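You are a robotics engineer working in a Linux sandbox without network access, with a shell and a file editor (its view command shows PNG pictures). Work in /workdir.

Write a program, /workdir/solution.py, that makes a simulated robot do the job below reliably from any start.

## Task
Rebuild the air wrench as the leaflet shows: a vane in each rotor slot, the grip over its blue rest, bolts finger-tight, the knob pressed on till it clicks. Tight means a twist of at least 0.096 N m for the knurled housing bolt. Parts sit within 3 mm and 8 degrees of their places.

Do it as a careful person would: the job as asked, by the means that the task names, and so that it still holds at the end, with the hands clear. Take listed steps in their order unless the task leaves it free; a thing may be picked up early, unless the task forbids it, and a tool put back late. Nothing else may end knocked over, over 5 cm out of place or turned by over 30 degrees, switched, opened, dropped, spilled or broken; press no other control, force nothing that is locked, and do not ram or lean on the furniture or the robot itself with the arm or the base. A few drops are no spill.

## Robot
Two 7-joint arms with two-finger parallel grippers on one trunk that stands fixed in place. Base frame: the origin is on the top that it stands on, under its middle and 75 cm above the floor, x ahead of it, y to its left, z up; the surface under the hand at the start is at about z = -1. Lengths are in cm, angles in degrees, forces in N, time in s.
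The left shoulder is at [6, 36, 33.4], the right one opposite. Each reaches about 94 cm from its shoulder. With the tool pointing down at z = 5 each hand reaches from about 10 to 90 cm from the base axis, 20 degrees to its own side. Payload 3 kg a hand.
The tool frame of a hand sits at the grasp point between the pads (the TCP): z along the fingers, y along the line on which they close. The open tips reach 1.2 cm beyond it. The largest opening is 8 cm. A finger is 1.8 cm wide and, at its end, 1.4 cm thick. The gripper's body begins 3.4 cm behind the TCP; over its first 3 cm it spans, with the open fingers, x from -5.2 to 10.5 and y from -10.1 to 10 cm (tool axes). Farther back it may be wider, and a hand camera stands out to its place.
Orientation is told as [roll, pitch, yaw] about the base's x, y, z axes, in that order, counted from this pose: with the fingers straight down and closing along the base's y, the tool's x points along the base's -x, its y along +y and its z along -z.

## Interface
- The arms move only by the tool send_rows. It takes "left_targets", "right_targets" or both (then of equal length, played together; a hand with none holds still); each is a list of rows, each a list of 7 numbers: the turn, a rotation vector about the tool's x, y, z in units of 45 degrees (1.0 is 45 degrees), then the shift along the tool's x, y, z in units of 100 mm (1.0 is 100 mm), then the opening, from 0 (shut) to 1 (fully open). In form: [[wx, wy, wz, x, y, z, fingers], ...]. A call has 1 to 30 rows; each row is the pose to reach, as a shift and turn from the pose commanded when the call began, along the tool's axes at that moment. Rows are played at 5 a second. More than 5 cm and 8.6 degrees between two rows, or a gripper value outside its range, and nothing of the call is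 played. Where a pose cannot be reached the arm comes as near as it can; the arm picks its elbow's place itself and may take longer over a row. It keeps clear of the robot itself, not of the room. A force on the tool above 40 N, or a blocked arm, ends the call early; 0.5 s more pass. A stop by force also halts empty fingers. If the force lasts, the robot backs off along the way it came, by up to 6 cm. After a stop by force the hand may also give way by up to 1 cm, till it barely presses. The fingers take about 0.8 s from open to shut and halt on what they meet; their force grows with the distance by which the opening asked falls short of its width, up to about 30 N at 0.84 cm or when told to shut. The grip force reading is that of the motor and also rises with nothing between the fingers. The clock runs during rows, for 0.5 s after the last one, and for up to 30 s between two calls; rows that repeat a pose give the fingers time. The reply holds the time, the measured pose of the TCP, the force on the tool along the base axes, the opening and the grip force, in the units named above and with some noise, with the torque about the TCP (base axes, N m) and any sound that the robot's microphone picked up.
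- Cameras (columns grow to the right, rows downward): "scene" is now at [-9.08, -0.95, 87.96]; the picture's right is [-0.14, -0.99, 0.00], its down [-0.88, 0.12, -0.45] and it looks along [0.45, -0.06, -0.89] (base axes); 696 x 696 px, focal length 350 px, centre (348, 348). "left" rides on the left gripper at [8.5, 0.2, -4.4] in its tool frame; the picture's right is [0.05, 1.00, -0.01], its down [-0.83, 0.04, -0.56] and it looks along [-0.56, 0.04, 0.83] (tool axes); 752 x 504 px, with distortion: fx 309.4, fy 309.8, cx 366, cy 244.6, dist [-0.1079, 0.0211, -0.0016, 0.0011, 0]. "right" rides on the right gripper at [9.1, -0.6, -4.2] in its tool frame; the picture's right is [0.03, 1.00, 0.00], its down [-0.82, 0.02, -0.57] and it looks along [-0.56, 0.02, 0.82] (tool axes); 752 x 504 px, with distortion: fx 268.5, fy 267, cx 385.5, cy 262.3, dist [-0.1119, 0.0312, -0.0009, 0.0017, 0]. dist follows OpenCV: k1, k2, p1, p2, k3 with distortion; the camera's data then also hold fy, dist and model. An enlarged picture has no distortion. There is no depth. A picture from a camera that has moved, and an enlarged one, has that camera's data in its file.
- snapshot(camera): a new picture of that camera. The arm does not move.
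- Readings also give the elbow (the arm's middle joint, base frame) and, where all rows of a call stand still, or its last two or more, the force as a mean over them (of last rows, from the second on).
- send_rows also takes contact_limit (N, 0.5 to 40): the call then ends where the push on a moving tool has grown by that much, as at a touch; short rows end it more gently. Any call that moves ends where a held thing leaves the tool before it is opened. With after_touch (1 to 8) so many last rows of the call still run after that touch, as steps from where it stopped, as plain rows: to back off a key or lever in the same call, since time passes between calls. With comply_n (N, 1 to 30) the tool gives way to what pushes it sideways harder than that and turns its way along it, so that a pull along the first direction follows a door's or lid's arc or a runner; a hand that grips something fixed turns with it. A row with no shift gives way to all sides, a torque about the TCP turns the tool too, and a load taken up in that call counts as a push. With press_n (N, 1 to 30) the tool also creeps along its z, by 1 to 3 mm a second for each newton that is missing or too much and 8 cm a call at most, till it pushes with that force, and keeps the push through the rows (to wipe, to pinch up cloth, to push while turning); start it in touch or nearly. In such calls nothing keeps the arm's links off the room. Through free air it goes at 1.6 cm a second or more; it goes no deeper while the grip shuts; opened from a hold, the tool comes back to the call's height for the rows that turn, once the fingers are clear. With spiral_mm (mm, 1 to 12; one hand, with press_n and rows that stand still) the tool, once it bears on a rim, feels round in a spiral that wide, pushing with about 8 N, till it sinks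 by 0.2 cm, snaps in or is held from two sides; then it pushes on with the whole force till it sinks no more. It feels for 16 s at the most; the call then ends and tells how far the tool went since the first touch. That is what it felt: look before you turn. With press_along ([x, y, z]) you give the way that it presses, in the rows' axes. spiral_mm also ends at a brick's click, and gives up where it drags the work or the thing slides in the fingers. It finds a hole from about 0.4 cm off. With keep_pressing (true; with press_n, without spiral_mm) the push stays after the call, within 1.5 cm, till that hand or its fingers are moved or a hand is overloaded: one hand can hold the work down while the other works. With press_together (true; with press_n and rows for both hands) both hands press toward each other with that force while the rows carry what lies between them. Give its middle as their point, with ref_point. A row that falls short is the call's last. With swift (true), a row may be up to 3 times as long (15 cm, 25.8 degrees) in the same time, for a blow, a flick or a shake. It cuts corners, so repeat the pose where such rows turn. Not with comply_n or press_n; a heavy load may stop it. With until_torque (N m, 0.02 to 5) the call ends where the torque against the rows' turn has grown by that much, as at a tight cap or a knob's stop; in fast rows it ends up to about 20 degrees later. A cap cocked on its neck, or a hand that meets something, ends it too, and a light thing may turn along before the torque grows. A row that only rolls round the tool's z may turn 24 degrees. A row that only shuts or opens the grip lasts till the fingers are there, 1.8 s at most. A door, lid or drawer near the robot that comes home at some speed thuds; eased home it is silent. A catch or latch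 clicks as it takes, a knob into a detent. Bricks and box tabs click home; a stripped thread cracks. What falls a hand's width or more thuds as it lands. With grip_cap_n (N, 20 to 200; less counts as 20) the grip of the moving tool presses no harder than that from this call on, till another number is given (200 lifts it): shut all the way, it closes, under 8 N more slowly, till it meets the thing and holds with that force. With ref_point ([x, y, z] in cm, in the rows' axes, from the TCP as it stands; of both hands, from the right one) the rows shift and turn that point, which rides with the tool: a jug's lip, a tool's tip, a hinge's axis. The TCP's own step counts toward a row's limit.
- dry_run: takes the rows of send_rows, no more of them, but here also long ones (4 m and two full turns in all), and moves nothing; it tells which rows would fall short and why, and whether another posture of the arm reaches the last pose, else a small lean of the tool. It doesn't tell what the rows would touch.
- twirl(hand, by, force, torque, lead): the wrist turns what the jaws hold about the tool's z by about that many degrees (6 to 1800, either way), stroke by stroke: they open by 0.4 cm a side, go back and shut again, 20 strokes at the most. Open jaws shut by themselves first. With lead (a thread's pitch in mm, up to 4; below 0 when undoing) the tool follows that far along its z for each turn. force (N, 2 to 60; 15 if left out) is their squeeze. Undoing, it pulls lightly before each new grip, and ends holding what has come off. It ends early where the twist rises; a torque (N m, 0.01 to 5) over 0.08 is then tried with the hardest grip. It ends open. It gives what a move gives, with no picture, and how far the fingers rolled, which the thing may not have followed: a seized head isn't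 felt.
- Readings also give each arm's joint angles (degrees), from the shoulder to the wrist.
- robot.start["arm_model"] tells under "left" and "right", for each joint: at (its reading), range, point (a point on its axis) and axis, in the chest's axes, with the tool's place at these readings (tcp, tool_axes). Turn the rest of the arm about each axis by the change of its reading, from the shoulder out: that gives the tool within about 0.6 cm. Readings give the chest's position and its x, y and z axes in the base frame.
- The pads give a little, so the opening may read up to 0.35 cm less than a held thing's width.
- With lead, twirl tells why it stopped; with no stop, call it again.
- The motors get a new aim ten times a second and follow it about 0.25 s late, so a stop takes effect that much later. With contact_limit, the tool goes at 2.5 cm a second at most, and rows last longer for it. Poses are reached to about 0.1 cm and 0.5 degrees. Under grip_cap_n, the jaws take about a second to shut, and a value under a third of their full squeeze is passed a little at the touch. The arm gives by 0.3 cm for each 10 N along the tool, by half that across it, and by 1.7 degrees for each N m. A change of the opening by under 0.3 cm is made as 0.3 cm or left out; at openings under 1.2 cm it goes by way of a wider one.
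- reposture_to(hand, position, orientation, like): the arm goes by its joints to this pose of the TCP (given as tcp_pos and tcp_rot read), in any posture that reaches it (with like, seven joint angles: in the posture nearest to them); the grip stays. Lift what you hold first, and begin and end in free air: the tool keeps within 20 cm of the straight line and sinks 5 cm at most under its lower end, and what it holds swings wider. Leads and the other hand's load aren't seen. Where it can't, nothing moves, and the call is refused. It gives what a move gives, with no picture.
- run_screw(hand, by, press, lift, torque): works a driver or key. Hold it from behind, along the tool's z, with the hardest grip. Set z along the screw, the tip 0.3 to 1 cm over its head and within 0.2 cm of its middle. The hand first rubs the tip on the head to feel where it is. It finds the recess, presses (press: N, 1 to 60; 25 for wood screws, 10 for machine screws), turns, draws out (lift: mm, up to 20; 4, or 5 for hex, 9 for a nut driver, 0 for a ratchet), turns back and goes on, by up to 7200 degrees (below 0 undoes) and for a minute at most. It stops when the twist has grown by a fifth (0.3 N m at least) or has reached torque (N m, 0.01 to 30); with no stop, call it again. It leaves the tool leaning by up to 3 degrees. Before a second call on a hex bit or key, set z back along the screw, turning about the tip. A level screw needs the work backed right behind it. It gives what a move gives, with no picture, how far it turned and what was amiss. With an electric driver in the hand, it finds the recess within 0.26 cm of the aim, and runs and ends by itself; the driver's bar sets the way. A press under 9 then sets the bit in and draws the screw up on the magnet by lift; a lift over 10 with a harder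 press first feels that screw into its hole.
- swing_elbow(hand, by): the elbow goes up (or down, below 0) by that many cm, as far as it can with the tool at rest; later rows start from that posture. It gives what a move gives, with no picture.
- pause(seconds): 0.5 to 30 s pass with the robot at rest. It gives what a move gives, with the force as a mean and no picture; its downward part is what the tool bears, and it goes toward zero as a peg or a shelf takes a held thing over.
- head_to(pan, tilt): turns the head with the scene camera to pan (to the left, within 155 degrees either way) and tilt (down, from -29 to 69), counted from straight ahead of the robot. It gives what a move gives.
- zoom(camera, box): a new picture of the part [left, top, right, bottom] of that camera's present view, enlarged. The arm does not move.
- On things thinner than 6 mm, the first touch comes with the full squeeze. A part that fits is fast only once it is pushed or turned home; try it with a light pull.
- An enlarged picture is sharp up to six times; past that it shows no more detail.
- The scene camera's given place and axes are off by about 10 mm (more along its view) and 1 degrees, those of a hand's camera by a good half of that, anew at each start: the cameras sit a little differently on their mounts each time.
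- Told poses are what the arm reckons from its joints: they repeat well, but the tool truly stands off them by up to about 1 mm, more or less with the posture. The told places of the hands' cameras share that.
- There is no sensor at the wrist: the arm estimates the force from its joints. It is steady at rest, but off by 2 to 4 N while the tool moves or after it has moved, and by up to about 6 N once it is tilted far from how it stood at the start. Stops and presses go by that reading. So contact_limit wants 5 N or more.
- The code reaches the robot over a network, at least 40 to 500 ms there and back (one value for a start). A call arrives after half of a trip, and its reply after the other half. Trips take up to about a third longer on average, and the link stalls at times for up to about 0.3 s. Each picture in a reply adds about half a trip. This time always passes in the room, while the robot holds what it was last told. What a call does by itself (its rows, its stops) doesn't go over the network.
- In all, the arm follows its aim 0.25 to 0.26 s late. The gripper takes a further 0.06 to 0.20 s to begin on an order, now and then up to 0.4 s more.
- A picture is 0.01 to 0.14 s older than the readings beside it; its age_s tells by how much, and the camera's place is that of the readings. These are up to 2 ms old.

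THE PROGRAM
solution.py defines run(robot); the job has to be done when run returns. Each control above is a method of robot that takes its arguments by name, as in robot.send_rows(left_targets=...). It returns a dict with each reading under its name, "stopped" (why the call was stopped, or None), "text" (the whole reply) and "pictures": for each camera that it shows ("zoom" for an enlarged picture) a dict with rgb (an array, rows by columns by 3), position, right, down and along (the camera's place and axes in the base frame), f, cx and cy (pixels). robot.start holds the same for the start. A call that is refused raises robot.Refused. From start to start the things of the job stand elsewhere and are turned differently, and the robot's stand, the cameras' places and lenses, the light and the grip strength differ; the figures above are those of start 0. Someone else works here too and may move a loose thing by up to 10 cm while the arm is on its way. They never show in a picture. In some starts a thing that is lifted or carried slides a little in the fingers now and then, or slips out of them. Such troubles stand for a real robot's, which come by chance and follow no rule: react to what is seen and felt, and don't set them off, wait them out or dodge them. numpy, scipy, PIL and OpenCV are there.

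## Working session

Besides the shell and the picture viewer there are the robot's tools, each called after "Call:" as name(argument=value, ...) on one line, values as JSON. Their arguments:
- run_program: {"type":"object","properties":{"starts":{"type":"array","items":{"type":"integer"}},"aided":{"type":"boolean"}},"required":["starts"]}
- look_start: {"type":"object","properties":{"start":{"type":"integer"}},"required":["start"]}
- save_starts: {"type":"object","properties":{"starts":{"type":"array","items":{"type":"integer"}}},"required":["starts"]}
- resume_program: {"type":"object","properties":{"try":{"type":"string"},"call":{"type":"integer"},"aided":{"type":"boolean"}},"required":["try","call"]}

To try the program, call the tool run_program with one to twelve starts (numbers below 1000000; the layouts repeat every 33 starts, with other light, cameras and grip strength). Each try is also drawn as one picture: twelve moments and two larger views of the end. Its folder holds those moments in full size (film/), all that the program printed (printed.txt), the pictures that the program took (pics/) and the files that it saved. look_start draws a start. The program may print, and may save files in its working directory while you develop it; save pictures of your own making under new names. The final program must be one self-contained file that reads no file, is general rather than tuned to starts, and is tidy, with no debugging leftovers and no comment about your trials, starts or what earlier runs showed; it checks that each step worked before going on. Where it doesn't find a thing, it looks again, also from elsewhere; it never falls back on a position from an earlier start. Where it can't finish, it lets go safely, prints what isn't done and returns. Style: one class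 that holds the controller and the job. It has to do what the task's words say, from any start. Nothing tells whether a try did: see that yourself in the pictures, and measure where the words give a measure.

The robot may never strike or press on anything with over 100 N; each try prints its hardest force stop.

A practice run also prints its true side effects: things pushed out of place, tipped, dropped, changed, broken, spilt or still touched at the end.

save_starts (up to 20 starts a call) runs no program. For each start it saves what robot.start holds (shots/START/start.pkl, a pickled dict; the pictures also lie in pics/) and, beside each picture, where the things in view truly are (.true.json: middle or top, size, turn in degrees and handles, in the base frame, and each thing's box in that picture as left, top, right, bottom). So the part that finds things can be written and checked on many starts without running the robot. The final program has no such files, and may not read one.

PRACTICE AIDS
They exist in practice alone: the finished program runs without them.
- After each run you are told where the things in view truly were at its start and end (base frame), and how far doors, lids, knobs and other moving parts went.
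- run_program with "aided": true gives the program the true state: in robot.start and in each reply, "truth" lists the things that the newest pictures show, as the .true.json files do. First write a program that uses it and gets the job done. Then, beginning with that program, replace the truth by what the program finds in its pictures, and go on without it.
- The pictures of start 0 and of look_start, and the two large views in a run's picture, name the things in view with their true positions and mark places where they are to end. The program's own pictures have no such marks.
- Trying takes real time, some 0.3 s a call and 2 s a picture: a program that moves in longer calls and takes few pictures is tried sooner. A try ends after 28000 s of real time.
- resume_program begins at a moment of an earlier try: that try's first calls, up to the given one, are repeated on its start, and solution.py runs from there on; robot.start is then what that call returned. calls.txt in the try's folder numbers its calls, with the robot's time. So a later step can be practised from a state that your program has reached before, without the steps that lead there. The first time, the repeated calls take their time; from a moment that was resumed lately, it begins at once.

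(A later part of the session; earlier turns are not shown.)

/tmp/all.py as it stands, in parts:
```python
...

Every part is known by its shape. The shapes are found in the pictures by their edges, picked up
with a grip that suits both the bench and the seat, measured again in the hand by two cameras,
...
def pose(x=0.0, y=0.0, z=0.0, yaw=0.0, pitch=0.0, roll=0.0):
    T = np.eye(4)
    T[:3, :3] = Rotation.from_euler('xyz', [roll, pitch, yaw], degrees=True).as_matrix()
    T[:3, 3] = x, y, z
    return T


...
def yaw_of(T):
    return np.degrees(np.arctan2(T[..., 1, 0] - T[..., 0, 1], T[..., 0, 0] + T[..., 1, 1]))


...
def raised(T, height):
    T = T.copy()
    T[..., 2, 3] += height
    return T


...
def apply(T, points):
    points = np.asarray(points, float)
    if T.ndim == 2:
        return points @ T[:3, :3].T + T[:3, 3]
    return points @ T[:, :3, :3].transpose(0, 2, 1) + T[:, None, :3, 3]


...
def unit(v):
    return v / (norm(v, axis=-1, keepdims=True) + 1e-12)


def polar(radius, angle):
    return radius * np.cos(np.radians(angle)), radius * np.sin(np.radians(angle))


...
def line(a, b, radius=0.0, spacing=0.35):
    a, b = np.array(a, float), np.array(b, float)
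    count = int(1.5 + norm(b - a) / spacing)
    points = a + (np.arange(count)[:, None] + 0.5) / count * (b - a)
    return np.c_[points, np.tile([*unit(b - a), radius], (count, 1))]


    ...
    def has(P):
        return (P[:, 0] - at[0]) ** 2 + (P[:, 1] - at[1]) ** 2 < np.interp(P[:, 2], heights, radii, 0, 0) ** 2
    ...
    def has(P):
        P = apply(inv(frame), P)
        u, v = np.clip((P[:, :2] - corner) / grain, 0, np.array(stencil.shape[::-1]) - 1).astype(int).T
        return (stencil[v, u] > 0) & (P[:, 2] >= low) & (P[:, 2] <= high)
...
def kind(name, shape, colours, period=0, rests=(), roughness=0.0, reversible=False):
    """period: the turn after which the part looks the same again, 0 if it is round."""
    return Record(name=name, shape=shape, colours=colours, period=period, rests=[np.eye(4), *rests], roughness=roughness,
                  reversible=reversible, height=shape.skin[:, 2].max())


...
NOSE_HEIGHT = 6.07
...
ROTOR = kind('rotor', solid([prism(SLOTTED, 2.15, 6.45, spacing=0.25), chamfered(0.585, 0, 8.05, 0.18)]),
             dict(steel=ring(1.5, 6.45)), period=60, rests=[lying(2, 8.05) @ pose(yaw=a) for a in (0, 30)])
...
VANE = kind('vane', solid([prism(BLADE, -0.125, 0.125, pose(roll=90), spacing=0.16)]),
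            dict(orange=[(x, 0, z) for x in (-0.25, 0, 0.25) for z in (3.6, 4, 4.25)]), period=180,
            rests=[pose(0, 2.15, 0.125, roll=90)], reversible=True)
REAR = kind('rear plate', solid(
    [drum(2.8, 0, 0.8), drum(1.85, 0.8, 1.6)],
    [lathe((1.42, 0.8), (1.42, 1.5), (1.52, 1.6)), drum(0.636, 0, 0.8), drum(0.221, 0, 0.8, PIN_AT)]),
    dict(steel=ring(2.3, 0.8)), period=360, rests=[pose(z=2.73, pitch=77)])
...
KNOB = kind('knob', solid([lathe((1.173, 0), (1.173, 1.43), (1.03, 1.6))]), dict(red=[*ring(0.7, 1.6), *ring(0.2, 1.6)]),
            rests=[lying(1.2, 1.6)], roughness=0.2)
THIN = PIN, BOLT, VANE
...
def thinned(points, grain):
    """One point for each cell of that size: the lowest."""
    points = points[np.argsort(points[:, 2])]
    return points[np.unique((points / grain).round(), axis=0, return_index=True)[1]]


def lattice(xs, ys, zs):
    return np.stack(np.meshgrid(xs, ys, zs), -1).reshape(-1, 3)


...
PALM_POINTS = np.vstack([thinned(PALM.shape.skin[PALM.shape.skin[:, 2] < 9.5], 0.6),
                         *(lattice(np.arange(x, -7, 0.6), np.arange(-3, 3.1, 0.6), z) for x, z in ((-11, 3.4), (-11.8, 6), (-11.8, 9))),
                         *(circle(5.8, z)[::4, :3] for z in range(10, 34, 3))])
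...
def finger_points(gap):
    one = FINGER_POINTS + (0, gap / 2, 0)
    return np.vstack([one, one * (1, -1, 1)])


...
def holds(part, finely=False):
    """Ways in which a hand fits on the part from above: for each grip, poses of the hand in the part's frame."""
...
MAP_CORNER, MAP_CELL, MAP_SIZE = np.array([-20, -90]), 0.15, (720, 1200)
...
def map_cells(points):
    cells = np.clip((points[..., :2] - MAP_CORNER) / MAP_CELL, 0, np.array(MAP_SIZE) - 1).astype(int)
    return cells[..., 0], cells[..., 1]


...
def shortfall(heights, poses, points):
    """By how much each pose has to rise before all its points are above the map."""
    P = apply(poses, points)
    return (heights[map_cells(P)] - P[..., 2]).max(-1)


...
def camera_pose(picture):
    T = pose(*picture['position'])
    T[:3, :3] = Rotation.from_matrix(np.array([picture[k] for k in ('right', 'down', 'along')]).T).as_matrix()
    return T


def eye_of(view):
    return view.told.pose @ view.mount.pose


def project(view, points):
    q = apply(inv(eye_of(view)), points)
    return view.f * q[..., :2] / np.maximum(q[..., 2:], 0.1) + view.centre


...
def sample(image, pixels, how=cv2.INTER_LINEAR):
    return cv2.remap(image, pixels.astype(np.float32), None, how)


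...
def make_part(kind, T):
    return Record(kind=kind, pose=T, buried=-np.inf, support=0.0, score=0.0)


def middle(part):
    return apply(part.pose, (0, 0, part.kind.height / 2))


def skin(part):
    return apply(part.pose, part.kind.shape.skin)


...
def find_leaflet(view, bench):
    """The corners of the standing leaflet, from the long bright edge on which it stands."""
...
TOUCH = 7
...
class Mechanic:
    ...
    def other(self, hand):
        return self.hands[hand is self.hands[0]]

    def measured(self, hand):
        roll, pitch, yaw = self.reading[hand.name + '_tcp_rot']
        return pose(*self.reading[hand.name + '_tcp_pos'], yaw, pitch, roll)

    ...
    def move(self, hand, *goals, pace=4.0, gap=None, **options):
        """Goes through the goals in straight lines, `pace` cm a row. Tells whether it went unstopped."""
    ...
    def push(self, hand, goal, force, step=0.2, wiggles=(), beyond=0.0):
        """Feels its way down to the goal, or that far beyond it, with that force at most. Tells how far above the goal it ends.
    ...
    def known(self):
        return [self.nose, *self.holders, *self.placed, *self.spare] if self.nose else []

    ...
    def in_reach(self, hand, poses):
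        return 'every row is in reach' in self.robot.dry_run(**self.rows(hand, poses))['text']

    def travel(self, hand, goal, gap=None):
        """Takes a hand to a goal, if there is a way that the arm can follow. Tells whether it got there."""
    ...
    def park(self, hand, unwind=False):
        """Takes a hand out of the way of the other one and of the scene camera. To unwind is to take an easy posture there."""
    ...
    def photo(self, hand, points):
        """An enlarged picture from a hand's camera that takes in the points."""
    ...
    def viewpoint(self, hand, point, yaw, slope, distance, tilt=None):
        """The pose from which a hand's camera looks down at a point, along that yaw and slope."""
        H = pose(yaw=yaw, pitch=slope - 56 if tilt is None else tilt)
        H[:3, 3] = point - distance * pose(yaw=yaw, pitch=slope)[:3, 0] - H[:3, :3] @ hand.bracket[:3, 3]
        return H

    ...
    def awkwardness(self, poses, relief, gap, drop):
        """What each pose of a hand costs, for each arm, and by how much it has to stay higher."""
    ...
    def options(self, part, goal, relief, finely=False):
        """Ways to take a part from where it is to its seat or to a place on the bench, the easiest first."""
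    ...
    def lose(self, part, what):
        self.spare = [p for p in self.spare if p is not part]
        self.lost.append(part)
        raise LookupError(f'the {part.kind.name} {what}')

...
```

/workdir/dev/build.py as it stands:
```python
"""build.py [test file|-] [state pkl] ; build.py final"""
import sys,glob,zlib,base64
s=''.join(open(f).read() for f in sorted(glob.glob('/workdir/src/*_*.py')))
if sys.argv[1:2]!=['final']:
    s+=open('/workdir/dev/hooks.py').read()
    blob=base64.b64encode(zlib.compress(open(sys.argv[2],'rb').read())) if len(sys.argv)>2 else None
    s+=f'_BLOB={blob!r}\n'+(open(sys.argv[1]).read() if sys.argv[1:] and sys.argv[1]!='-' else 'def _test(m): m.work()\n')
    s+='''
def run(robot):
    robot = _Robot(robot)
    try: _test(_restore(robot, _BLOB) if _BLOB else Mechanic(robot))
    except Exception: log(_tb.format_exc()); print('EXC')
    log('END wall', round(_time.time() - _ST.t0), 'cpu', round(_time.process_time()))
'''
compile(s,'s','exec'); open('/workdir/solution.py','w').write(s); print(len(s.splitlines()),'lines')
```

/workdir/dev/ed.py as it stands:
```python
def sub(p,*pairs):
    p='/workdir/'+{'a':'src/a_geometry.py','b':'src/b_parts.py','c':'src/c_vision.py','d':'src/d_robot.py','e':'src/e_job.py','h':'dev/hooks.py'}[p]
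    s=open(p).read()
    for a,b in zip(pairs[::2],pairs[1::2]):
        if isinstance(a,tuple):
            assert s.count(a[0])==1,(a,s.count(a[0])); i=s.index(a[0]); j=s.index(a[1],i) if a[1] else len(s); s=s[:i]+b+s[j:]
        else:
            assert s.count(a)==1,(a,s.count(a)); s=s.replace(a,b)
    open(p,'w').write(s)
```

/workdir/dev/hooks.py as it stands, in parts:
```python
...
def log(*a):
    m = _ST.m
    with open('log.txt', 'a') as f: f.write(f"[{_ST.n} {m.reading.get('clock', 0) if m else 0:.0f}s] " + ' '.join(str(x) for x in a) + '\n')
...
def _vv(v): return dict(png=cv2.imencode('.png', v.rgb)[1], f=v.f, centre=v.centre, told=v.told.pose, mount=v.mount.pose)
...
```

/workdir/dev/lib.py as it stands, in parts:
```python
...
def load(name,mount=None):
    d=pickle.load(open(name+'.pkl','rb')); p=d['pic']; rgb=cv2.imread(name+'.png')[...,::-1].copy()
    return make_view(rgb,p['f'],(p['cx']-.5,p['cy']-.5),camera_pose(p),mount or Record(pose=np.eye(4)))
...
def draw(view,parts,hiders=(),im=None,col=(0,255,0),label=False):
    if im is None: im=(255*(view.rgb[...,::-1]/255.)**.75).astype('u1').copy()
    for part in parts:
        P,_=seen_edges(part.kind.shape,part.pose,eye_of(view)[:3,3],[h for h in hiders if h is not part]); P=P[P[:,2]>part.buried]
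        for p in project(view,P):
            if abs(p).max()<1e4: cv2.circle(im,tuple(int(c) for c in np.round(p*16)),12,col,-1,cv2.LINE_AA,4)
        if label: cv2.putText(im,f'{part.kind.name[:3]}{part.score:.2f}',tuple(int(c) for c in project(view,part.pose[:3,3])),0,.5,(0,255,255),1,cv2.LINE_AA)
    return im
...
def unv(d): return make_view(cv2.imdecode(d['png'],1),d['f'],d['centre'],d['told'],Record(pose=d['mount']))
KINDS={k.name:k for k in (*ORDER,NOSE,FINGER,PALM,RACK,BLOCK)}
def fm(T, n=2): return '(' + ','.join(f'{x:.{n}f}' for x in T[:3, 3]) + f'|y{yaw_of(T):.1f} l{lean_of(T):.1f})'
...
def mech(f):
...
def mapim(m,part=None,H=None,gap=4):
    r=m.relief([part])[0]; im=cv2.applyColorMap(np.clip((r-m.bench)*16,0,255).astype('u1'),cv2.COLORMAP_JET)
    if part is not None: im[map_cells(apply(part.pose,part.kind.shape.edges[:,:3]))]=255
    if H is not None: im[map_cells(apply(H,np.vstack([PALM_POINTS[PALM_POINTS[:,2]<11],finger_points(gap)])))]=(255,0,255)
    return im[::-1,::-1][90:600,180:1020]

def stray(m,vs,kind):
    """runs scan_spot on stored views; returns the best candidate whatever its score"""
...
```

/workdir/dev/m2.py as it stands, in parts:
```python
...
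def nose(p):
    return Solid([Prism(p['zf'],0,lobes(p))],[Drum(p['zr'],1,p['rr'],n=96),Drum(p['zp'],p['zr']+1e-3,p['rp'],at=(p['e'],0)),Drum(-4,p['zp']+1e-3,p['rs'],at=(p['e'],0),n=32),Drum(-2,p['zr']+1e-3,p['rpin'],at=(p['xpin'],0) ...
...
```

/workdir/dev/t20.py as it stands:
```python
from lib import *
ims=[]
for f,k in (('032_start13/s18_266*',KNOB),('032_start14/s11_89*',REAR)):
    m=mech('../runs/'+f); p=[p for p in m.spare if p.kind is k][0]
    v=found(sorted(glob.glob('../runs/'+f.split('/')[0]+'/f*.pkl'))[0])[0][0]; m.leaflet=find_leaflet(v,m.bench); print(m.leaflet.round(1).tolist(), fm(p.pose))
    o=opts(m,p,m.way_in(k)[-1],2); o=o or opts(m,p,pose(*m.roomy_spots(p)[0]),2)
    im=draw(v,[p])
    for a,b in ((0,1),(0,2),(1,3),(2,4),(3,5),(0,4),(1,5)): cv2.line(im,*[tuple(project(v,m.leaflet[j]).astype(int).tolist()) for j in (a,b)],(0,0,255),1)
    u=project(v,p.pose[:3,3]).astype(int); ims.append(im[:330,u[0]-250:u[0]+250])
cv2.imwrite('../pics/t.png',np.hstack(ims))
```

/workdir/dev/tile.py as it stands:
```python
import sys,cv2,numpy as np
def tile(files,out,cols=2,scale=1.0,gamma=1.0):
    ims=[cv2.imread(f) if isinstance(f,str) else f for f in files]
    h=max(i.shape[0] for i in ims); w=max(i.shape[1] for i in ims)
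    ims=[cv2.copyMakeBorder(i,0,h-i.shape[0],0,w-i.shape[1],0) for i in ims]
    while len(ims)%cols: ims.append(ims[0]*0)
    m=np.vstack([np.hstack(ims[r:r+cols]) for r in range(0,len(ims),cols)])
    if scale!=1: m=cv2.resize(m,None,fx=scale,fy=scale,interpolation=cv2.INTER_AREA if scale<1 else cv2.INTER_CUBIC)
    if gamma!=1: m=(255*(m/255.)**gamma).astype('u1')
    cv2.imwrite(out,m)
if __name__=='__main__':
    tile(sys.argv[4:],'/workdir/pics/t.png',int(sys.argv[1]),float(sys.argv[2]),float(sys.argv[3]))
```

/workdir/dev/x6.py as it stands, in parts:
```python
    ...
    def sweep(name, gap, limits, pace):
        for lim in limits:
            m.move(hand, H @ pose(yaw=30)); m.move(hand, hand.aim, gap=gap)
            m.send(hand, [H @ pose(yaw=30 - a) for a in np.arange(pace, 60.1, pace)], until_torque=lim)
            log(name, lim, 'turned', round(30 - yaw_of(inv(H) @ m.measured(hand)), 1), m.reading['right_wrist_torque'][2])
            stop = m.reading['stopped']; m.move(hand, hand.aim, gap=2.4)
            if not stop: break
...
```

View /workdir/pics/t.png

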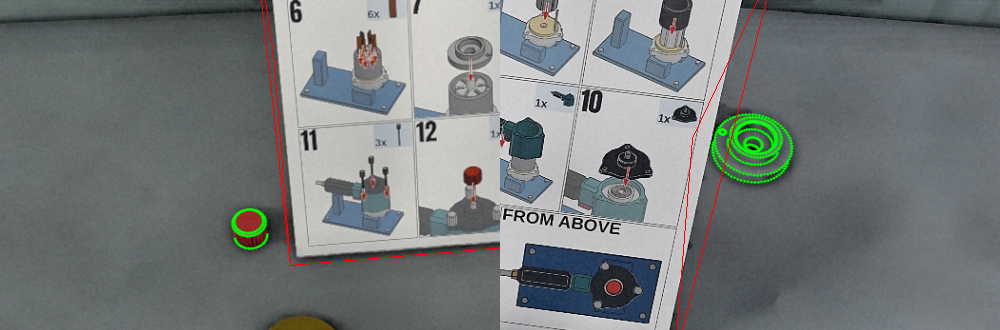

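```bash
cd /workdir/dev; cat > e7.py <<'EOF'
from ed import sub
sub('d',"(side > 0) & (side < norm(other_foot - foot)), norm","(side > 0.6) & (side < norm(other_foot - foot) - 0.6), norm")
sub('e',"    def make_room(self):",'''    def sweeps(self, part):
        """Strokes of one fingertip that push a part toward open ground, the best first: hand, gap, start, end and the part's shift."""
        relief, crowded, points = self.relief([part]), self.relief(), thinned(skin(part), 0.3)
        centre, floor = points.mean(0), max(points[:, 2].min(), self.bench)
        crowd = cv2.GaussianBlur(np.clip(relief[0] - np.float32(self.bench), 0, 9), (0, 0), 3.5 / MAP_CELL)
        ends = points[[(points @ part.pose[:3, 2]).argmin(), (points @ part.pose[:3, 2]).argmax()]]
        strokes = [(crowd[map_cells(centre + shift)] + norm(shift) / 25 + norm(target - centre) / 5, shift, (*target[:2], floor + 0.3))
                   for shift in np.array([(*polar(length, a), 0) for length in (2.5, 4.5, 7) for a in yaw_of(self.nose.pose) + np.arange(0, 360, 22.5)])
                   for target in ([centre, *(0.3 * centre + 0.7 * ends)] if part.kind in THIN else [centre])]
        turns = np.array([pose(yaw=yaw_of(self.nose.pose) + a, pitch=tilt) @ pose(-np.clip(tilt / 20, -0.9, 0.9), 0, 1.2)
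                          for a in range(0, 360, 15) for tilt in (0, -10, 10, -20, 20, 35, 45, 55)])
        for cost, shift, target in sorted(strokes, key=lambda stroke: stroke[0]):
            way = points + np.linspace(0 * shift, shift, 15)[:, None]
            blocked = (relief[0][map_cells(way)] > way[..., 2] + 0.3).mean(1)
            if cost > crowd[map_cells(centre)] + 0.3 or blocked.max() > blocked[0] + 0.05 or blocked[-1] > 0.05:
                continue
            found = []
            for gap, aside in ((0, 0), (0, -0.9), (0, 0.9), (4, -2.7), (4, 2.7), (8, -4.7), (8, 4.7)):
                poses = pose(*target) @ turns @ pose(y=aside)
                for back in (1.1, 1.6, 2.2, 3.2, 4.5, 6):
                    start, end = pose(*-back * unit(shift)) @ poses, pose(*shift - (back - 0.3) * unit(shift)) @ poses
                    free = shortfall(crowded[0], start, finger_points(gap)) < 0.05
                    start, end, poses = start[free], end[free], poses[~free]
                    costs = self.awkwardness(start, crowded, gap, 0.05)[0]
                    for share in np.linspace(1, 0.15, 6):
                        open_ = np.isfinite(costs).any(0)
                        costs[:, open_] += self.awkwardness((start + share * (end - start))[open_], relief, gap, 0.05)[0]
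                    found += [(costs[h, k], self.hands[h], gap, start[k], end[k], shift) for h, k in np.argwhere(np.isfinite(costs))]
            yield from (sweep[1:] for sweep in sorted(found, key=lambda sweep: sweep[0])[:9:3])

    def sweep_out(self, part):
        """Pushes a part that cannot be gripped to where there is more room. It then has to be found anew."""
        for hand, gap, start, end, shift in self.sweeps(part):
            self.park(self.other(hand))
            if self.travel(hand, raised(start, 3), gap) and self.in_reach(hand, [start, end]):
                if self.move(hand, start, pace=0.5, contact_limit=TOUCH):
                    sunk = 0.4 - self.push(hand, raised(start, -0.5), 3, 0.1) if part.kind in THIN else 0
                    self.move(hand, raised(start, -sunk), raised(end, -sunk), pace=0.4, contact_limit=TOUCH)
                    part.pose = pose(*shift) @ part.pose
                self.move(hand, pose(*-0.2 * unit(shift), 0) @ raised(hand.aim, 1), raised(hand.aim, 6), pace=1)
                self.lose(part, 'has been pushed into the open')

    def make_room(self):''',
"""            near = sorted(self.spare, key=lambda p: norm(middle(p) - middle(parts[0])))
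            if not any(self.set_aside(p) for p in near if norm(middle(p) - middle(parts[0])) < 20 and p.buried < self.bench):
                break
""","""            near = sorted((p for p in self.spare if p.buried < self.bench), key=lambda p: norm(middle(p) - middle(parts[0])))
            near = [p for p in near if norm(middle(p) - middle(parts[0])) < 20]
            helpful = [p for p in near if self.can_be_taken(parts[0], [p])] or near * self.can_be_taken(parts[0], near)
            if not any(self.set_aside(p) for p in helpful):
                self.sweep_out(parts[0])
                if not any(self.set_aside(p) for p in near):
                    break
""",
"""    def set_aside(self, part):""",'''    def can_be_taken(self, part, without):
        relief = self.relief([part, *without])
        return any(np.isfinite(self.awkwardness(part.pose @ G, relief, g.opening, 0.3)[0]).any() for g, G in holds(part, finely=True))

    def set_aside(self, part):''')
EOF
python3 e7.py; python3 t20.py
cat > t21.py <<'EOF'
from lib import *
ims=[]
def show(m,p):
    t=time.time(); s=next(m.sweeps(p),None); N=inv(m.nose.pose); print(p.kind.name,m.can_be_taken(p,[]),s and (s[0].name,s[1],fm(N@s[2],1),fm(N@s[3],1),s[4].round(1)),'%.0fs'%(time.time()-t))
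    u,v=map_cells(middle(p)); u,v=719-u-90,1199-v-180
    ims.append(np.vstack([cv2.resize(cv2.getRectSubPix(np.ascontiguousarray(mapim(m,p,s and s[k],s and s[1])),(260,220),(float(v),float(u))),None,fx=1.3,fy=1.3) for k in (2,3)]))
for run,st,f,k in [('032_start1','s10_1410','0809',VANE),('032_start9','s05_684','0450',VANE)]:
    m=mech(f'../runs/{run}/{st}*'); p=stray(m,found(f'../runs/{run}/f{f}.pkl')[0],k)[0]; m.spare.append(p); show(m,p)
for f,k in (('032_start13/s18_266*',KNOB),('032_start14/s11_89*',REAR),('032_start15/s01_30*',ROTOR)):
    m=mech('../runs/'+f); show(m,[p for p in m.spare if p.kind is k][0])
cv2.imwrite('../pics/t.png',np.hstack(ims))
EOF
python3 t21.py
```

```text
[[58.3, -35.2, -0.9], [54.2, 7.3, -0.9], [68.2, -34.3, 26.2], [64.0, 8.3, 26.2], [78.4, -33.3, -0.9], [74.2, 9.3, -0.9]] (56.92,10.25,-0.92|y0.0 l0.0)
knob 0 options 2.2s
knob 0 options 2.2s
[[45.8, -19.8, -0.5], [51.6, 21.3, -0.5], [55.4, -21.1, 25.8], [61.2, 19.9, 25.8], [65.2, -22.5, -0.5], [71.0, 18.6, -0.5]] (64.08,-26.65,-0.55|y62.6 l0.2)
rear plate 1 options 3.3s
   right cost 12.7 w3.7 pick (63.9,-26.9,1.8|y-117.3 l55.1) put (37.5,-6.9,12.8|y87.8 l55.0) lift 0.00
vane False None 55s
vane True ('left', 8, '(5.4,-13.1,-4.3|y30.0 l20.0)', '(8.2,-13.1,-4.3|y30.0 l20.0)', array([ 0.3, -2.5,  0. ])) 1s
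knob False ('left', 8, '(-24.5,18.1,-4.3|y165.0 l35.0)', '(-27.3,11.4,-4.3|y165.0 l35.0)', array([-6.6,  2.3,  0. ])) 8s
rear plate False ('right', 8, '(18.1,18.9,-4.3|y-165.0 l20.0)', '(18.1,21.7,-4.3|y-165.0 l20.0)', array([ 2.5, -0.2,  0. ])) 18s
rotor False ('left', 8, '(14.1,-2.9,-4.5|y-90.0 l10.0)', '(18.9,-2.9,-4.5|y-90.0 l10.0)', array([ 0.3, -4.5,  0. ])) 4s
```

View /workdir/pics/t.png

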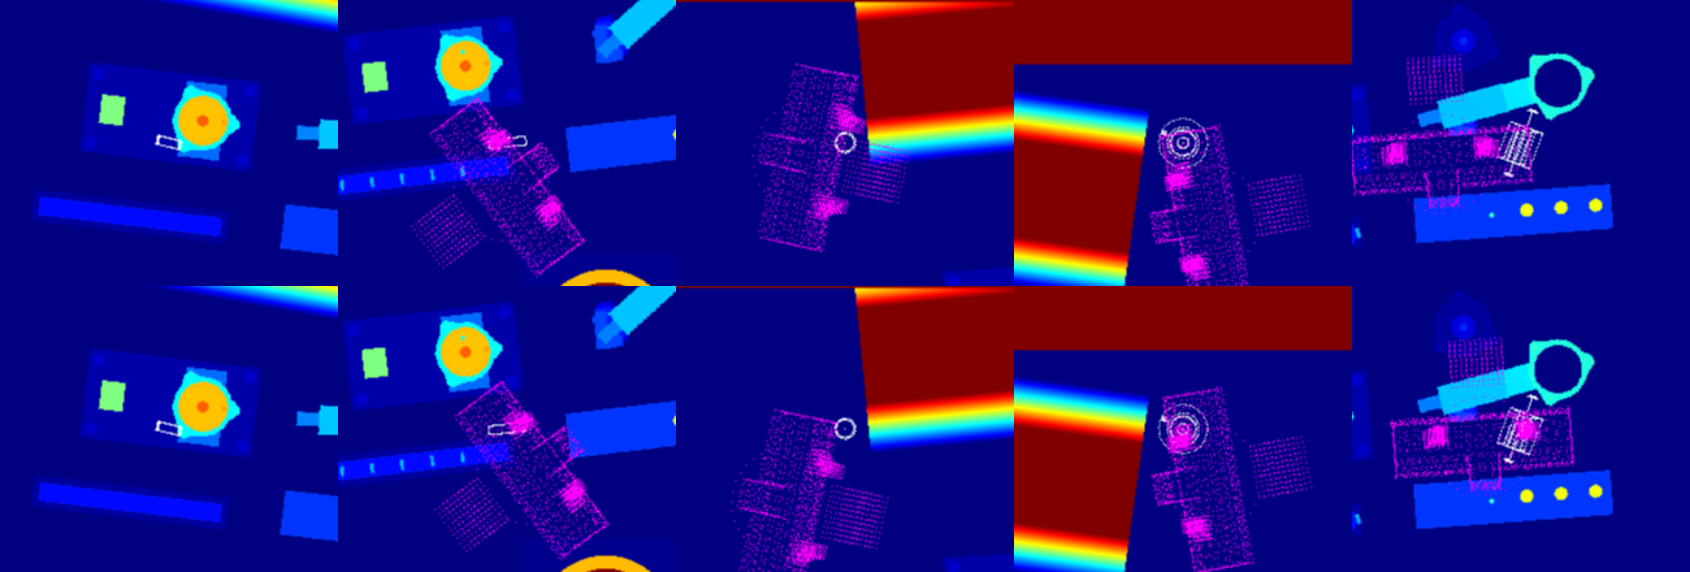

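```bash
cd /workdir/dev; cat > t22.py <<'EOF'
from lib import *
def worst(rel,H,gap):
    out=[]
    for h,P in ((rel[0],finger_points(gap)),(rel[1],PALM_POINTS)):
        Q=apply(H,P); d=h[map_cells(Q)]-Q[:,2]; out.append((P[d.argmax()].round(1).tolist(),round(float(d.max()),2),int((d>-.2*(P is PALM_POINTS)).sum())))
    return out
f='032_start13/s18_266*'; m=mech('../runs/'+f); p=[p for p in m.spare if p.kind is KNOB][0]
v=found(sorted(glob.glob('../runs/'+f.split('/')[0]+'/f*.pkl'))[0])[0][0]; m.leaflet=find_leaflet(v,m.bench); rel=m.relief([p])
for g,G in holds(p,True):
    H=p.pose@G; w=[worst(rel,h,g.opening) for h in H]; o=np.argsort([a[2]+b[2] for a,b in w])[:6]
    for k in o: print(fm(H[k]),w[k])
m=mech('../runs/032_start1/s10_1410*'); p=stray(m,found('../runs/032_start1/f0809.pkl')[0],VANE)[0]; m.spare.append(p); pickle.dump(p.pose,open('lean.pkl','wb'))
rel=m.relief([p]); N=m.nose.pose; pts=thinned(skin(p),.3); print(apply(inv(N),pts).min(0),apply(inv(N),pts).max(0))
for a in (180,202,225,247,270):
    way=pts+np.linspace(np.zeros(3),N[:3,:3]@(*polar(7,a),0),15)[:,None]; print(a,(rel[0][map_cells(way)]>way[...,2]+.3).mean(1).round(2))
cr=m.relief(); best=[]
for gap,aside in ((0,0),(0,.9),(0,-.9),(8,4.7),(8,-4.7)):
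  for yaw in range(0,360,15):
    for tilt in (0,-10,10,-20,20,35,45,55):
      for x in (-4.3,-4.7,-5.1,-5.5):
        H=N@pose(x,-1.2,-5.0,yaw,tilt)@pose(-np.clip(tilt/20,-.9,.9),aside,1.2); w=worst(cr,H,gap); best.append((w[0][2]+w[1][2],gap,aside,yaw,tilt,x,w))
for b in sorted(best)[:8]: print(b)
EOF
python3 t22.py
```

```text
(56.46,10.41,0.54|y-20.0 l20.0) [([-0.9, 3.1, -1.2], -0.02, 0), ([5.3, -1.6, 3.9], 7.93, 5)]
(56.48,10.45,0.54|y-25.0 l20.0) [([-0.9, 3.1, -1.2], -0.02, 0), ([5.3, -1.3, 3.9], 7.51, 8)]
(56.45,10.37,0.54|y-15.0 l20.0) [([0.9, -3.6, 1.2], 1.82, 3), ([2.0, -3.6, 3.4], 1.42, 8)]
(56.54,10.56,0.54|y-40.0 l20.0) [([-0.9, 3.1, -1.2], -0.02, 0), ([5.3, -1.3, 3.9], 5.8, 12)]
(56.49,10.49,0.54|y-30.0 l20.0) [([-0.9, 3.1, -1.2], -0.02, 0), ([5.3, -1.3, 3.9], 6.64, 12)]
(56.83,10.73,0.54|y-80.0 l20.0) [([-0.9, 3.1, -1.2], -0.02, 0), ([5.1, 1.8, 3.9], 7.99, 14)]
[-4.98597259 -3.59588734 -5.259161  ] [-2.14572708 -2.32797409 -1.82795391]
180 [0.13 0.   0.   0.   0.   0.   0.   0.   0.   0.   0.   0.   0.   0.
 0.  ]
202 [0.13 0.   0.   0.   0.   0.   0.   0.   0.   0.   0.   0.   0.   0.
 0.  ]
225 [0.13 0.02 0.   0.   0.   0.   0.   0.   0.   0.   0.   0.   0.   0.
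 0.  ]
247 [0.13 0.03 0.   0.   0.   0.   0.   0.   0.   0.   0.   0.   0.   0.
 0.  ]
270 [0.13 0.07 0.02 0.   0.   0.   0.   0.   0.   0.   0.   0.   0.   0.
 0.  ]
(4, 8, -4.7, 255, 55, -5.5, [([0.9, 5.4, -1.2], -0.42, 0), ([-2.0, 0.2, 3.4], 1.99, 4)])
(6, 0, -0.9, 255, 55, -5.5, [([0.9, 1.4, -1.2], -0.42, 0), ([-2.0, -3.6, 3.4], 1.99, 6)])
(8, 8, -4.7, 255, 55, -5.1, [([0.9, 5.6, 0.0], -0.28, 0), ([-2.0, 0.2, 3.4], 1.99, 8)])
(11, 0, -0.9, 255, 55, -5.1, [([0.9, 1.6, 0.0], -0.4, 0), ([-2.0, -3.6, 3.4], 1.99, 11)])
(11, 0, 0, 255, 55, -5.5, [([0.9, 1.6, 0.0], 0.07, 1), ([-2.0, -4.6, 3.4], 1.99, 10)])
(13, 8, -4.7, 270, 55, -5.5, [([0.9, 5.4, -1.2], -0.42, 0), ([-0.9, 8.4, 3.5], 0.85, 13)])
(13, 8, -4.7, 270, 55, -5.1, [([0.9, 6.2, 1.6], 0.11, 1), ([-2.0, 10.1, 3.4], 4.89, 12)])
(14, 8, -4.7, 255, 55, -4.7, [([0.9, 5.6, 0.0], 0.07, 1), ([-1.4, -1.3, 3.5], 2.43, 13)])
```

```bash
cd /workdir/dev; python3 - <<'EOF'
from ed import sub
sub('b','''def hand_shortfalls(''','''def narrowly(relief):
    """The same maps with smaller margins, for when there is no other way."""
    return relief[:1] + relief[:3]


def hand_shortfalls(''')
sub('e',"relief, crowded, points = self.relief([part]), self.relief(), thinned(skin(part), 0.3)","relief, crowded, points = narrowly(self.relief([part])), narrowly(self.relief()), thinned(skin(part), 0.3)",
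"return self.options(part, goal, relief, finely=True)","return self.options(part, goal, narrowly(relief), finely=True)",
"relief = self.relief([part, *without])","relief = narrowly(self.relief([part, *without]))")
EOF
python3 t20.py | grep -v '^\[\['; python3 t21.py
cat > t23.py <<'EOF'
from lib import *
import multiprocessing as mp
def job(a):
    st,kn,seed=a; rng=np.random.default_rng(seed); m=mech(st); k=KINDS[kn]; rel=m.relief()[0]; N=m.nose.pose@pose(z=-NOSE_HEIGHT)
    while True:
        x,y=rng.uniform(-12,8),rng.uniform(-11,6); lv=0.79 if -13.6<x<6.1 and abs(y)<5.1 else 0
        p=make_part(k,N@pose(x,y,lv,rng.uniform(0,360))@k.rests[1]); P=skin(p)
        if not any(q.kind.shape.has(apply(inv(q.pose),P+(0,0,.03))).any() for q in m.known()): break
    m.spare.append(p); t=time.time(); res=''; a0=yaw_of(inv(N)@p.pose@inv(k.rests[1]))
    for n in range(3):
        if m.can_be_taken(p,[]): res+='T'; break
        s=next(m.sweeps(p),None)
        if not s: res+='X'; break
        res+='s'; p.pose=pose(*s[4])@p.pose; p.pose=raised(p.pose,min(0,rel[map_cells(middle(p))]-skin(p)[:,2].min()))
    print(kn,'%.1f %.1f %.0f'%(x,y,a0),res,'%.0fs'%(time.time()-t),end=' | ',flush=True); return res
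J=[(f'../runs/032_start{s}/s07*','vane',10*s+j) for s in (1,2,3,7,10,11) for j in range(6)]
r=mp.Pool(2).map(job,J,1); print(); print({a:r.count(a) for a in set(r)})
EOF
export OMP_NUM_THREADS=1 OPENBLAS_NUM_THREADS=1; timeout 480 python3 t23.py
```

```text
knob 138 options 1.9s
   left cost 4.8 w2.35 pick (56.5,10.5,0.5|y-30.0 l20.0) put (38.0,-14.8,14.8|y-147.5 l20.0) lift 0.00
   left cost 4.8 w2.35 pick (56.5,10.4,0.5|y-20.0 l20.0) put (38.0,-14.8,14.8|y-147.5 l20.0) lift 0.00
rear plate 10 options 3.0s
   right cost 4.4 w3.7 pick (64.4,-26.7,1.6|y-17.4 l0.2) put (37.2,-7.2,12.6|y-172.2 l0.0) lift 0.00
   right cost 4.4 w3.7 pick (64.1,-26.6,1.6|y-17.4 l4.9) put (37.5,-7.2,12.6|y-172.2 l5.0) lift 0.00
vane False None 52s
vane True ('left', 0, '(-0.0,-8.6,-4.5|y60.0 l10.0)', '(2.8,-8.6,-4.5|y60.0 l10.0)', array([ 0.3, -2.5,  0. ])) 1s
knob False ('left', 8, '(-22.9,18.0,-4.3|y0.0 l20.0)', '(-25.7,11.2,-4.3|y0.0 l20.0)', array([-6.6,  2.3,  0. ])) 8s
rear plate True ('right', 4, '(17.5,20.8,-4.3|y-165.0 l20.0)', '(17.5,23.6,-4.3|y-165.0 l20.0)', array([ 2.5, -0.2,  0. ])) 15s
rotor True ('left', 8, '(14.1,-2.9,-4.5|y-90.0 l10.0)', '(21.4,-2.9,-4.5|y-90.0 l10.0)', array([ 0.5, -7. ,  0. ])) 2s
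vane 7.1 -7.5 -62 ssT 3s | vane -7.0 5.1 68 sss 15s | vane 7.7 -6.1 -67 sT 2s | vane 3.8 0.4 -176 X 44s | vane -0.2 -6.8 -72 sT 2s | vane 5.2 -0.1 -163 X 38s | vane 1.5 -7.6 -118 T 0s | vane -4.7 -7.6 32 T 0s | vane -8.0 -7.3 -102 T 0s | vane -5.4 -4.1 -153 sss 19s | vane -6.4 -3.2 44 X 33s | vane -7.3 -3.7 33 ssT 13s | vane 6.1 -9.8 -118 T 0s | vane -7.5 2.0 -30 X 31s | vane -5.5 0.7 -10 X 56s | vane -6.9 -1.0 129 X 41s | vane 3.2 -8.0 -47 ssT 2s | vane 7.3 1.6 165 sT 1s | vane -5.2 -3.2 -23 sT 27s | vane 5.6 -9.9 11 sT 1s | vane 7.7 -7.3 12 T 0s | vane 5.9 -2.1 -116 T 0s | vane -6.9 -2.0 -86 X 33s | vane 4.7 -0.9 104 sT 32s | vane -7.5 2.7 -115 sT 9s | vane 1.7 4.9 -89 X 57s | vane -5.7 -7.2 66 ssT 3s | vane 4.8 0.8 78 sT 13s | vane 5.7 -1.8 -140 sT 3s | vane -2.0 -6.9 -45 sss 3s | vane -10.4 -3.9 143 ssT 11s | vane -6.1 0.6 167 X 52s | vane -10.6 -8.4 52 sT 1s | vane -0.8 -8.2 114 sT 1s | vane -9.7 3.4 -72 sT 12s | vane -3.4 -8.4 65 sss 4s | 
{'ssT': 5, 'sT': 12, 'sss': 4, 'X': 9, 'T': 6}
```

```bash
cd /workdir/dev; cat > x7.py <<'EOF'
def _test(m):
    R, L = m.hands
    m.park(R); m.park(L)
    c = np.array([42, -12, 36.])
    H = m.viewpoint(L, c + (0, 0, 5), -90, 2, 42)
    log(m.travel(L, H))
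    out = []
    for yaw, pitch, roll in ((0, 0, 0), (90, 0, 0), (90, -60, 0), (175, 0, 0), (45, 0, 0), (0, 0, 50), (-90, 0, 0), (-90, 60, 0)):
        if not m.move(R, pose(*c, yaw), pose(*c, yaw, pitch, roll)): log('short')
        m.move(R, R.aim)
        v = m.photo(L, apply(R.aim, lattice((-11, 6), (-10, 10), (-1, 14))))
        out.append((_vv(v), m.measured(R)))
        m.move(R, pose(*c, yaw))
    _pk.dump(out, open('hand.pkl', 'wb'))
EOF
ls ../runs/032_start2/s00*; grep -n "" ../runs/032_start2/calls.txt | sed -n '88,100p' | cut -c1-100; grep -n "=====" ../runs/032_start2/log.txt | head -3
```

```text
../runs/032_start2/s00_236.9.pkl
88:88 161.6 s zoom
89:89 165.1 s dry_run
90:90 169.8 s send_rows
91:91 173.8 s send_rows
92:92 173.9 s zoom
93:93 174.0 s zoom
94:94 174.1 s zoom
95:95 174.2 s zoom
96:96 174.4 s zoom
97:97 174.5 s zoom
98:98 174.6 s zoom
99:99 174.8 s zoom
100:100 204.8 s dry_run
15:[110 237s] ===== make room
16:[110 237s] ===== bearing 0 wall 530
26:[169 323s] ===== pin 1 wall 637
```

```bash
cd /workdir/dev; python3 build.py x7.py ../runs/032_start2/s00_236.9.pkl
```

```text
2104 lines
```

Call:
resume_program(try="032_start2", call=110)

```text
start 2: the program ran to its end; ended at 302 s after 39 calls; force stops 0; side effects: none; picture: runs/033_start2/film.png
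truly, at the start (base frame, cm): motor bearing middle [40.2, 21.3, -0.3], turned 28.0 degrees; brass front plate middle [45.7, -4.0, -0.3], turned 62.0 degrees; dark motor cylinder middle [47.7, 14.7, 1.5], turned 158.0 degrees; silver rear plate middle [32.1, 29.1, 0.1], turned -164.0 degrees; motor bearing middle [31.9, 6.3, -0.3], turned -123.0 degrees; teal wrench housing middle [36.0, -35.9, 2.6], turned -101.0 degrees; black back cover middle [46.8, -36.3, 0.6], turned 158.0 degrees; knurled housing bolt middle [28.2, -38.7, 4.2], turned -86.0 degrees; knurled housing bolt middle [28.5, -42.7, 4.2], turned -86.0 degrees; knurled housing bolt middle [28.8, -46.7, 4.2], turned -86.0 degrees; red power knob middle [13.5, 12.9, 0.1], turned 110.0 degrees; leaflet middle [64.0, -5.4, 13.5], turned -86.0 degrees
truly, at the end (base frame, cm): motor bearing middle [40.2, 21.3, -0.3], turned 28.0 degrees; dowel pin middle [27.8, -34.7, 2.6], turned -86.0 degrees; brass front plate middle [45.7, -4.0, -0.3], turned 62.0 degrees; slotted rotor middle [19.7, -43.2, 3.4], turned 113.0 degrees; dark motor cylinder middle [47.7, 14.7, 1.5], turned 158.0 degrees; rotor vane middle [24.1, 0.4, 2.1], turned 4.0 degrees; rotor vane middle [24.3, -3.1, 2.1], turned 4.0 degrees; rotor vane middle [24.6, -6.6, 2.1], turned 4.0 degrees; rotor vane middle [24.9, -10.0, 2.1], turned 4.0 degrees; rotor vane middle [25.2, -13.5, 2.1], turned 4.0 degrees; rotor vane middle [25.4, -17.0, 2.1], turned 4.0 degrees; silver rear plate middle [32.1, 29.1, 0.1], turned -164.0 degrees; motor bearing middle [31.9, 6.3, -0.3], turned -123.0 degrees; teal wrench housing middle [36.0, -35.9, 2.6], turned -101.0 degrees; black back cover middle [46.8, -36.3, 0.6], turned 158.0 degrees; knurled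 housing bolt middle [28.2, -38.7, 4.2], turned -86.0 degrees
```

```bash
cd /workdir/dev; cat ../runs/033_start2/log.txt | cut -c1-150; cat > t24.py <<'EOF'
from lib import *
out=pickle.load(open('../runs/033_start2/hand.pkl','rb')); ims=[]
for v,H in out:
    v=unv(v); im=draw(v,[]); print(im.shape, apply(inv(H),eye_of(v)[:3,3]).round(1))
    ims.append(cv2.resize(im,(520,350),interpolation=cv2.INTER_AREA))
ims.append(0*ims[0])
cv2.imwrite('../pics/t.png',np.vstack([np.hstack(ims[k:k+3]) for k in (0,3,6)]))
EOF
python3 t24.py
```

```text
[117 255s] True
[149 302s] END wall 204 cpu 2
(503, 752, 3) [-0.1 42.5  6.7]
(503, 752, 3) [42.4  0.1  6.8]
(503, 752, 3) [ 27.1   0.3 -33.3]
(503, 752, 3) [  3.9 -42.3   6.6]
(503, 752, 3) [29.9 30.1  6.8]
(503, 752, 3) [ -0.2  32.4 -28.2]
(503, 752, 3) [-42.4  -0.3   6.7]
(503, 752, 3) [-27.   -0.1 -33.4]
```

View /workdir/pics/t.png

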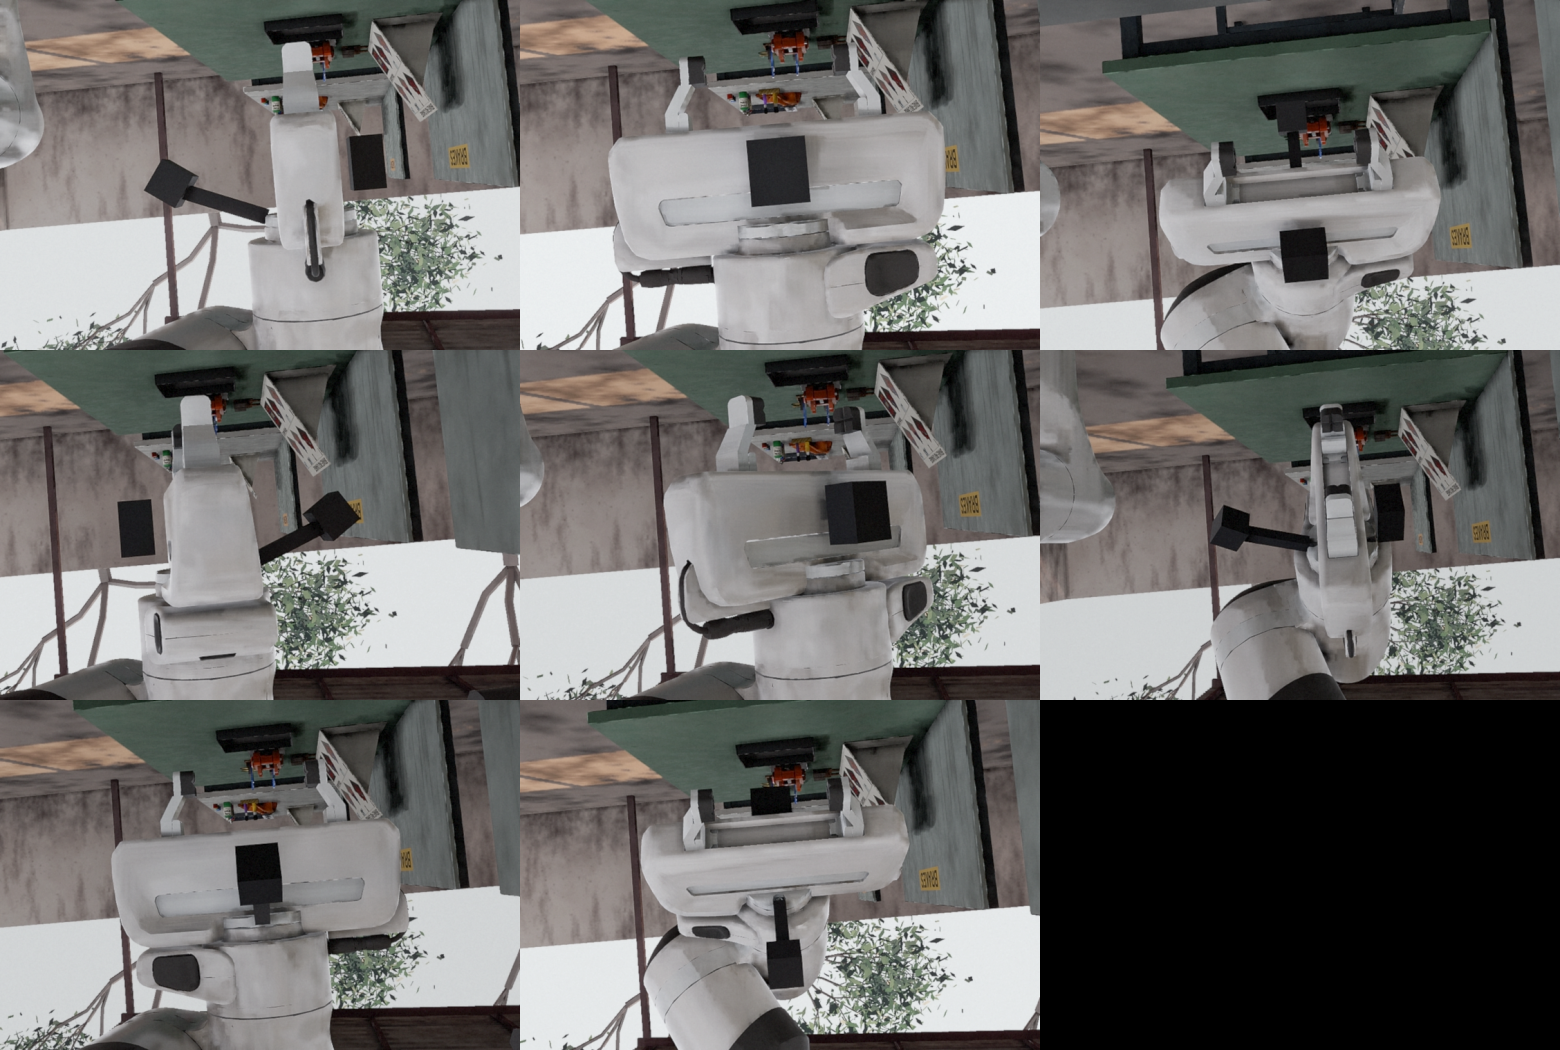

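```bash
cd /workdir/dev; cat > t24.py <<'EOF'
from lib import *
out=pickle.load(open('../runs/033_start2/hand.pkl','rb')); ims=[]; S=32
m=mech('../runs/032_start2/s00*')
for h in m.hands: print((h.bracket@h.mount.pose).round(2)[:3].tolist())
for k,ax in ((0,0),(6,1)):
    v,H=out[k]; v=unv(v); im=draw(v,[]); a,z=np.meshgrid(np.arange(-13,11,1/S),np.arange(18,-2,-1/S)); P=np.zeros((*a.shape,3)); P[...,ax]=a; P[...,2]=z
    o=sample(im,project(v,apply(H,P))); g=o.copy()
    for i in range(-13,11): cv2.line(g,((i+13)*S,0),((i+13)*S,999),(0,255,255) if i%5==0 else (255,100,0)); cv2.putText(o,str(i),((i+13)*S+2,12),0,.4,(0,0,255))
    for i in range(-2,18): cv2.line(g,(0,(18-i)*S),(999,(18-i)*S),(0,255,255) if i%5==0 else (255,100,0)); cv2.putText(o,str(i),(2,(18-i)*S-2),0,.4,(0,0,255))
    ims.append((o*.7+g*.3).astype('u1'))
cv2.imwrite('../pics/t.png',np.hstack(ims))
import json
for s in range(0,20,2):
    d=pickle.load(open(f'../shots/{s}/start.pkl','rb'))
    print([ (inv(pose(*d[n+'_tcp_pos'],*d[n+'_tcp_rot'][::-1]))@camera_pose(d['pictures'][n]))[:3,3].round(1).tolist() for n in ('right','left')],end=' ')
EOF
python3 t24.py
```

```text
[[-0.03, 0.83, 0.56, -9.61], [1.0, 0.05, -0.01, -0.48], [-0.04, 0.56, -0.83, 4.98]]
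[[0.06, 0.85, 0.53, -8.79], [1.0, -0.08, 0.01, -0.07], [0.05, 0.52, -0.85, 5.21]]
[[-9.1, -0.5, 4.2], [-8.6, 0.2, 4.4]] [[-9.3, 0.0, 4.6], [-8.7, 0.2, 4.7]] [[-8.3, -0.5, 4.3], [-9.8, 0.5, 4.4]] [[-8.7, -0.5, 4.6], [-9.0, -0.5, 4.1]] [[-9.2, -0.2, 4.5], [-9.3, -0.5, 4.5]] [[-8.8, -0.4, 4.3], [-8.9, 0.4, 4.3]] [[-8.7, 0.4, 4.3], [-8.8, 0.4, 4.7]] [[-9.0, -0.4, 4.2], [-8.8, 0.3, 4.6]] [[-9.0, 0.2, 4.6], [-9.1, 0.4, 4.3]] [[-8.5, 0.5, 4.5], [-8.9, -0.2, 4.2]] 
```

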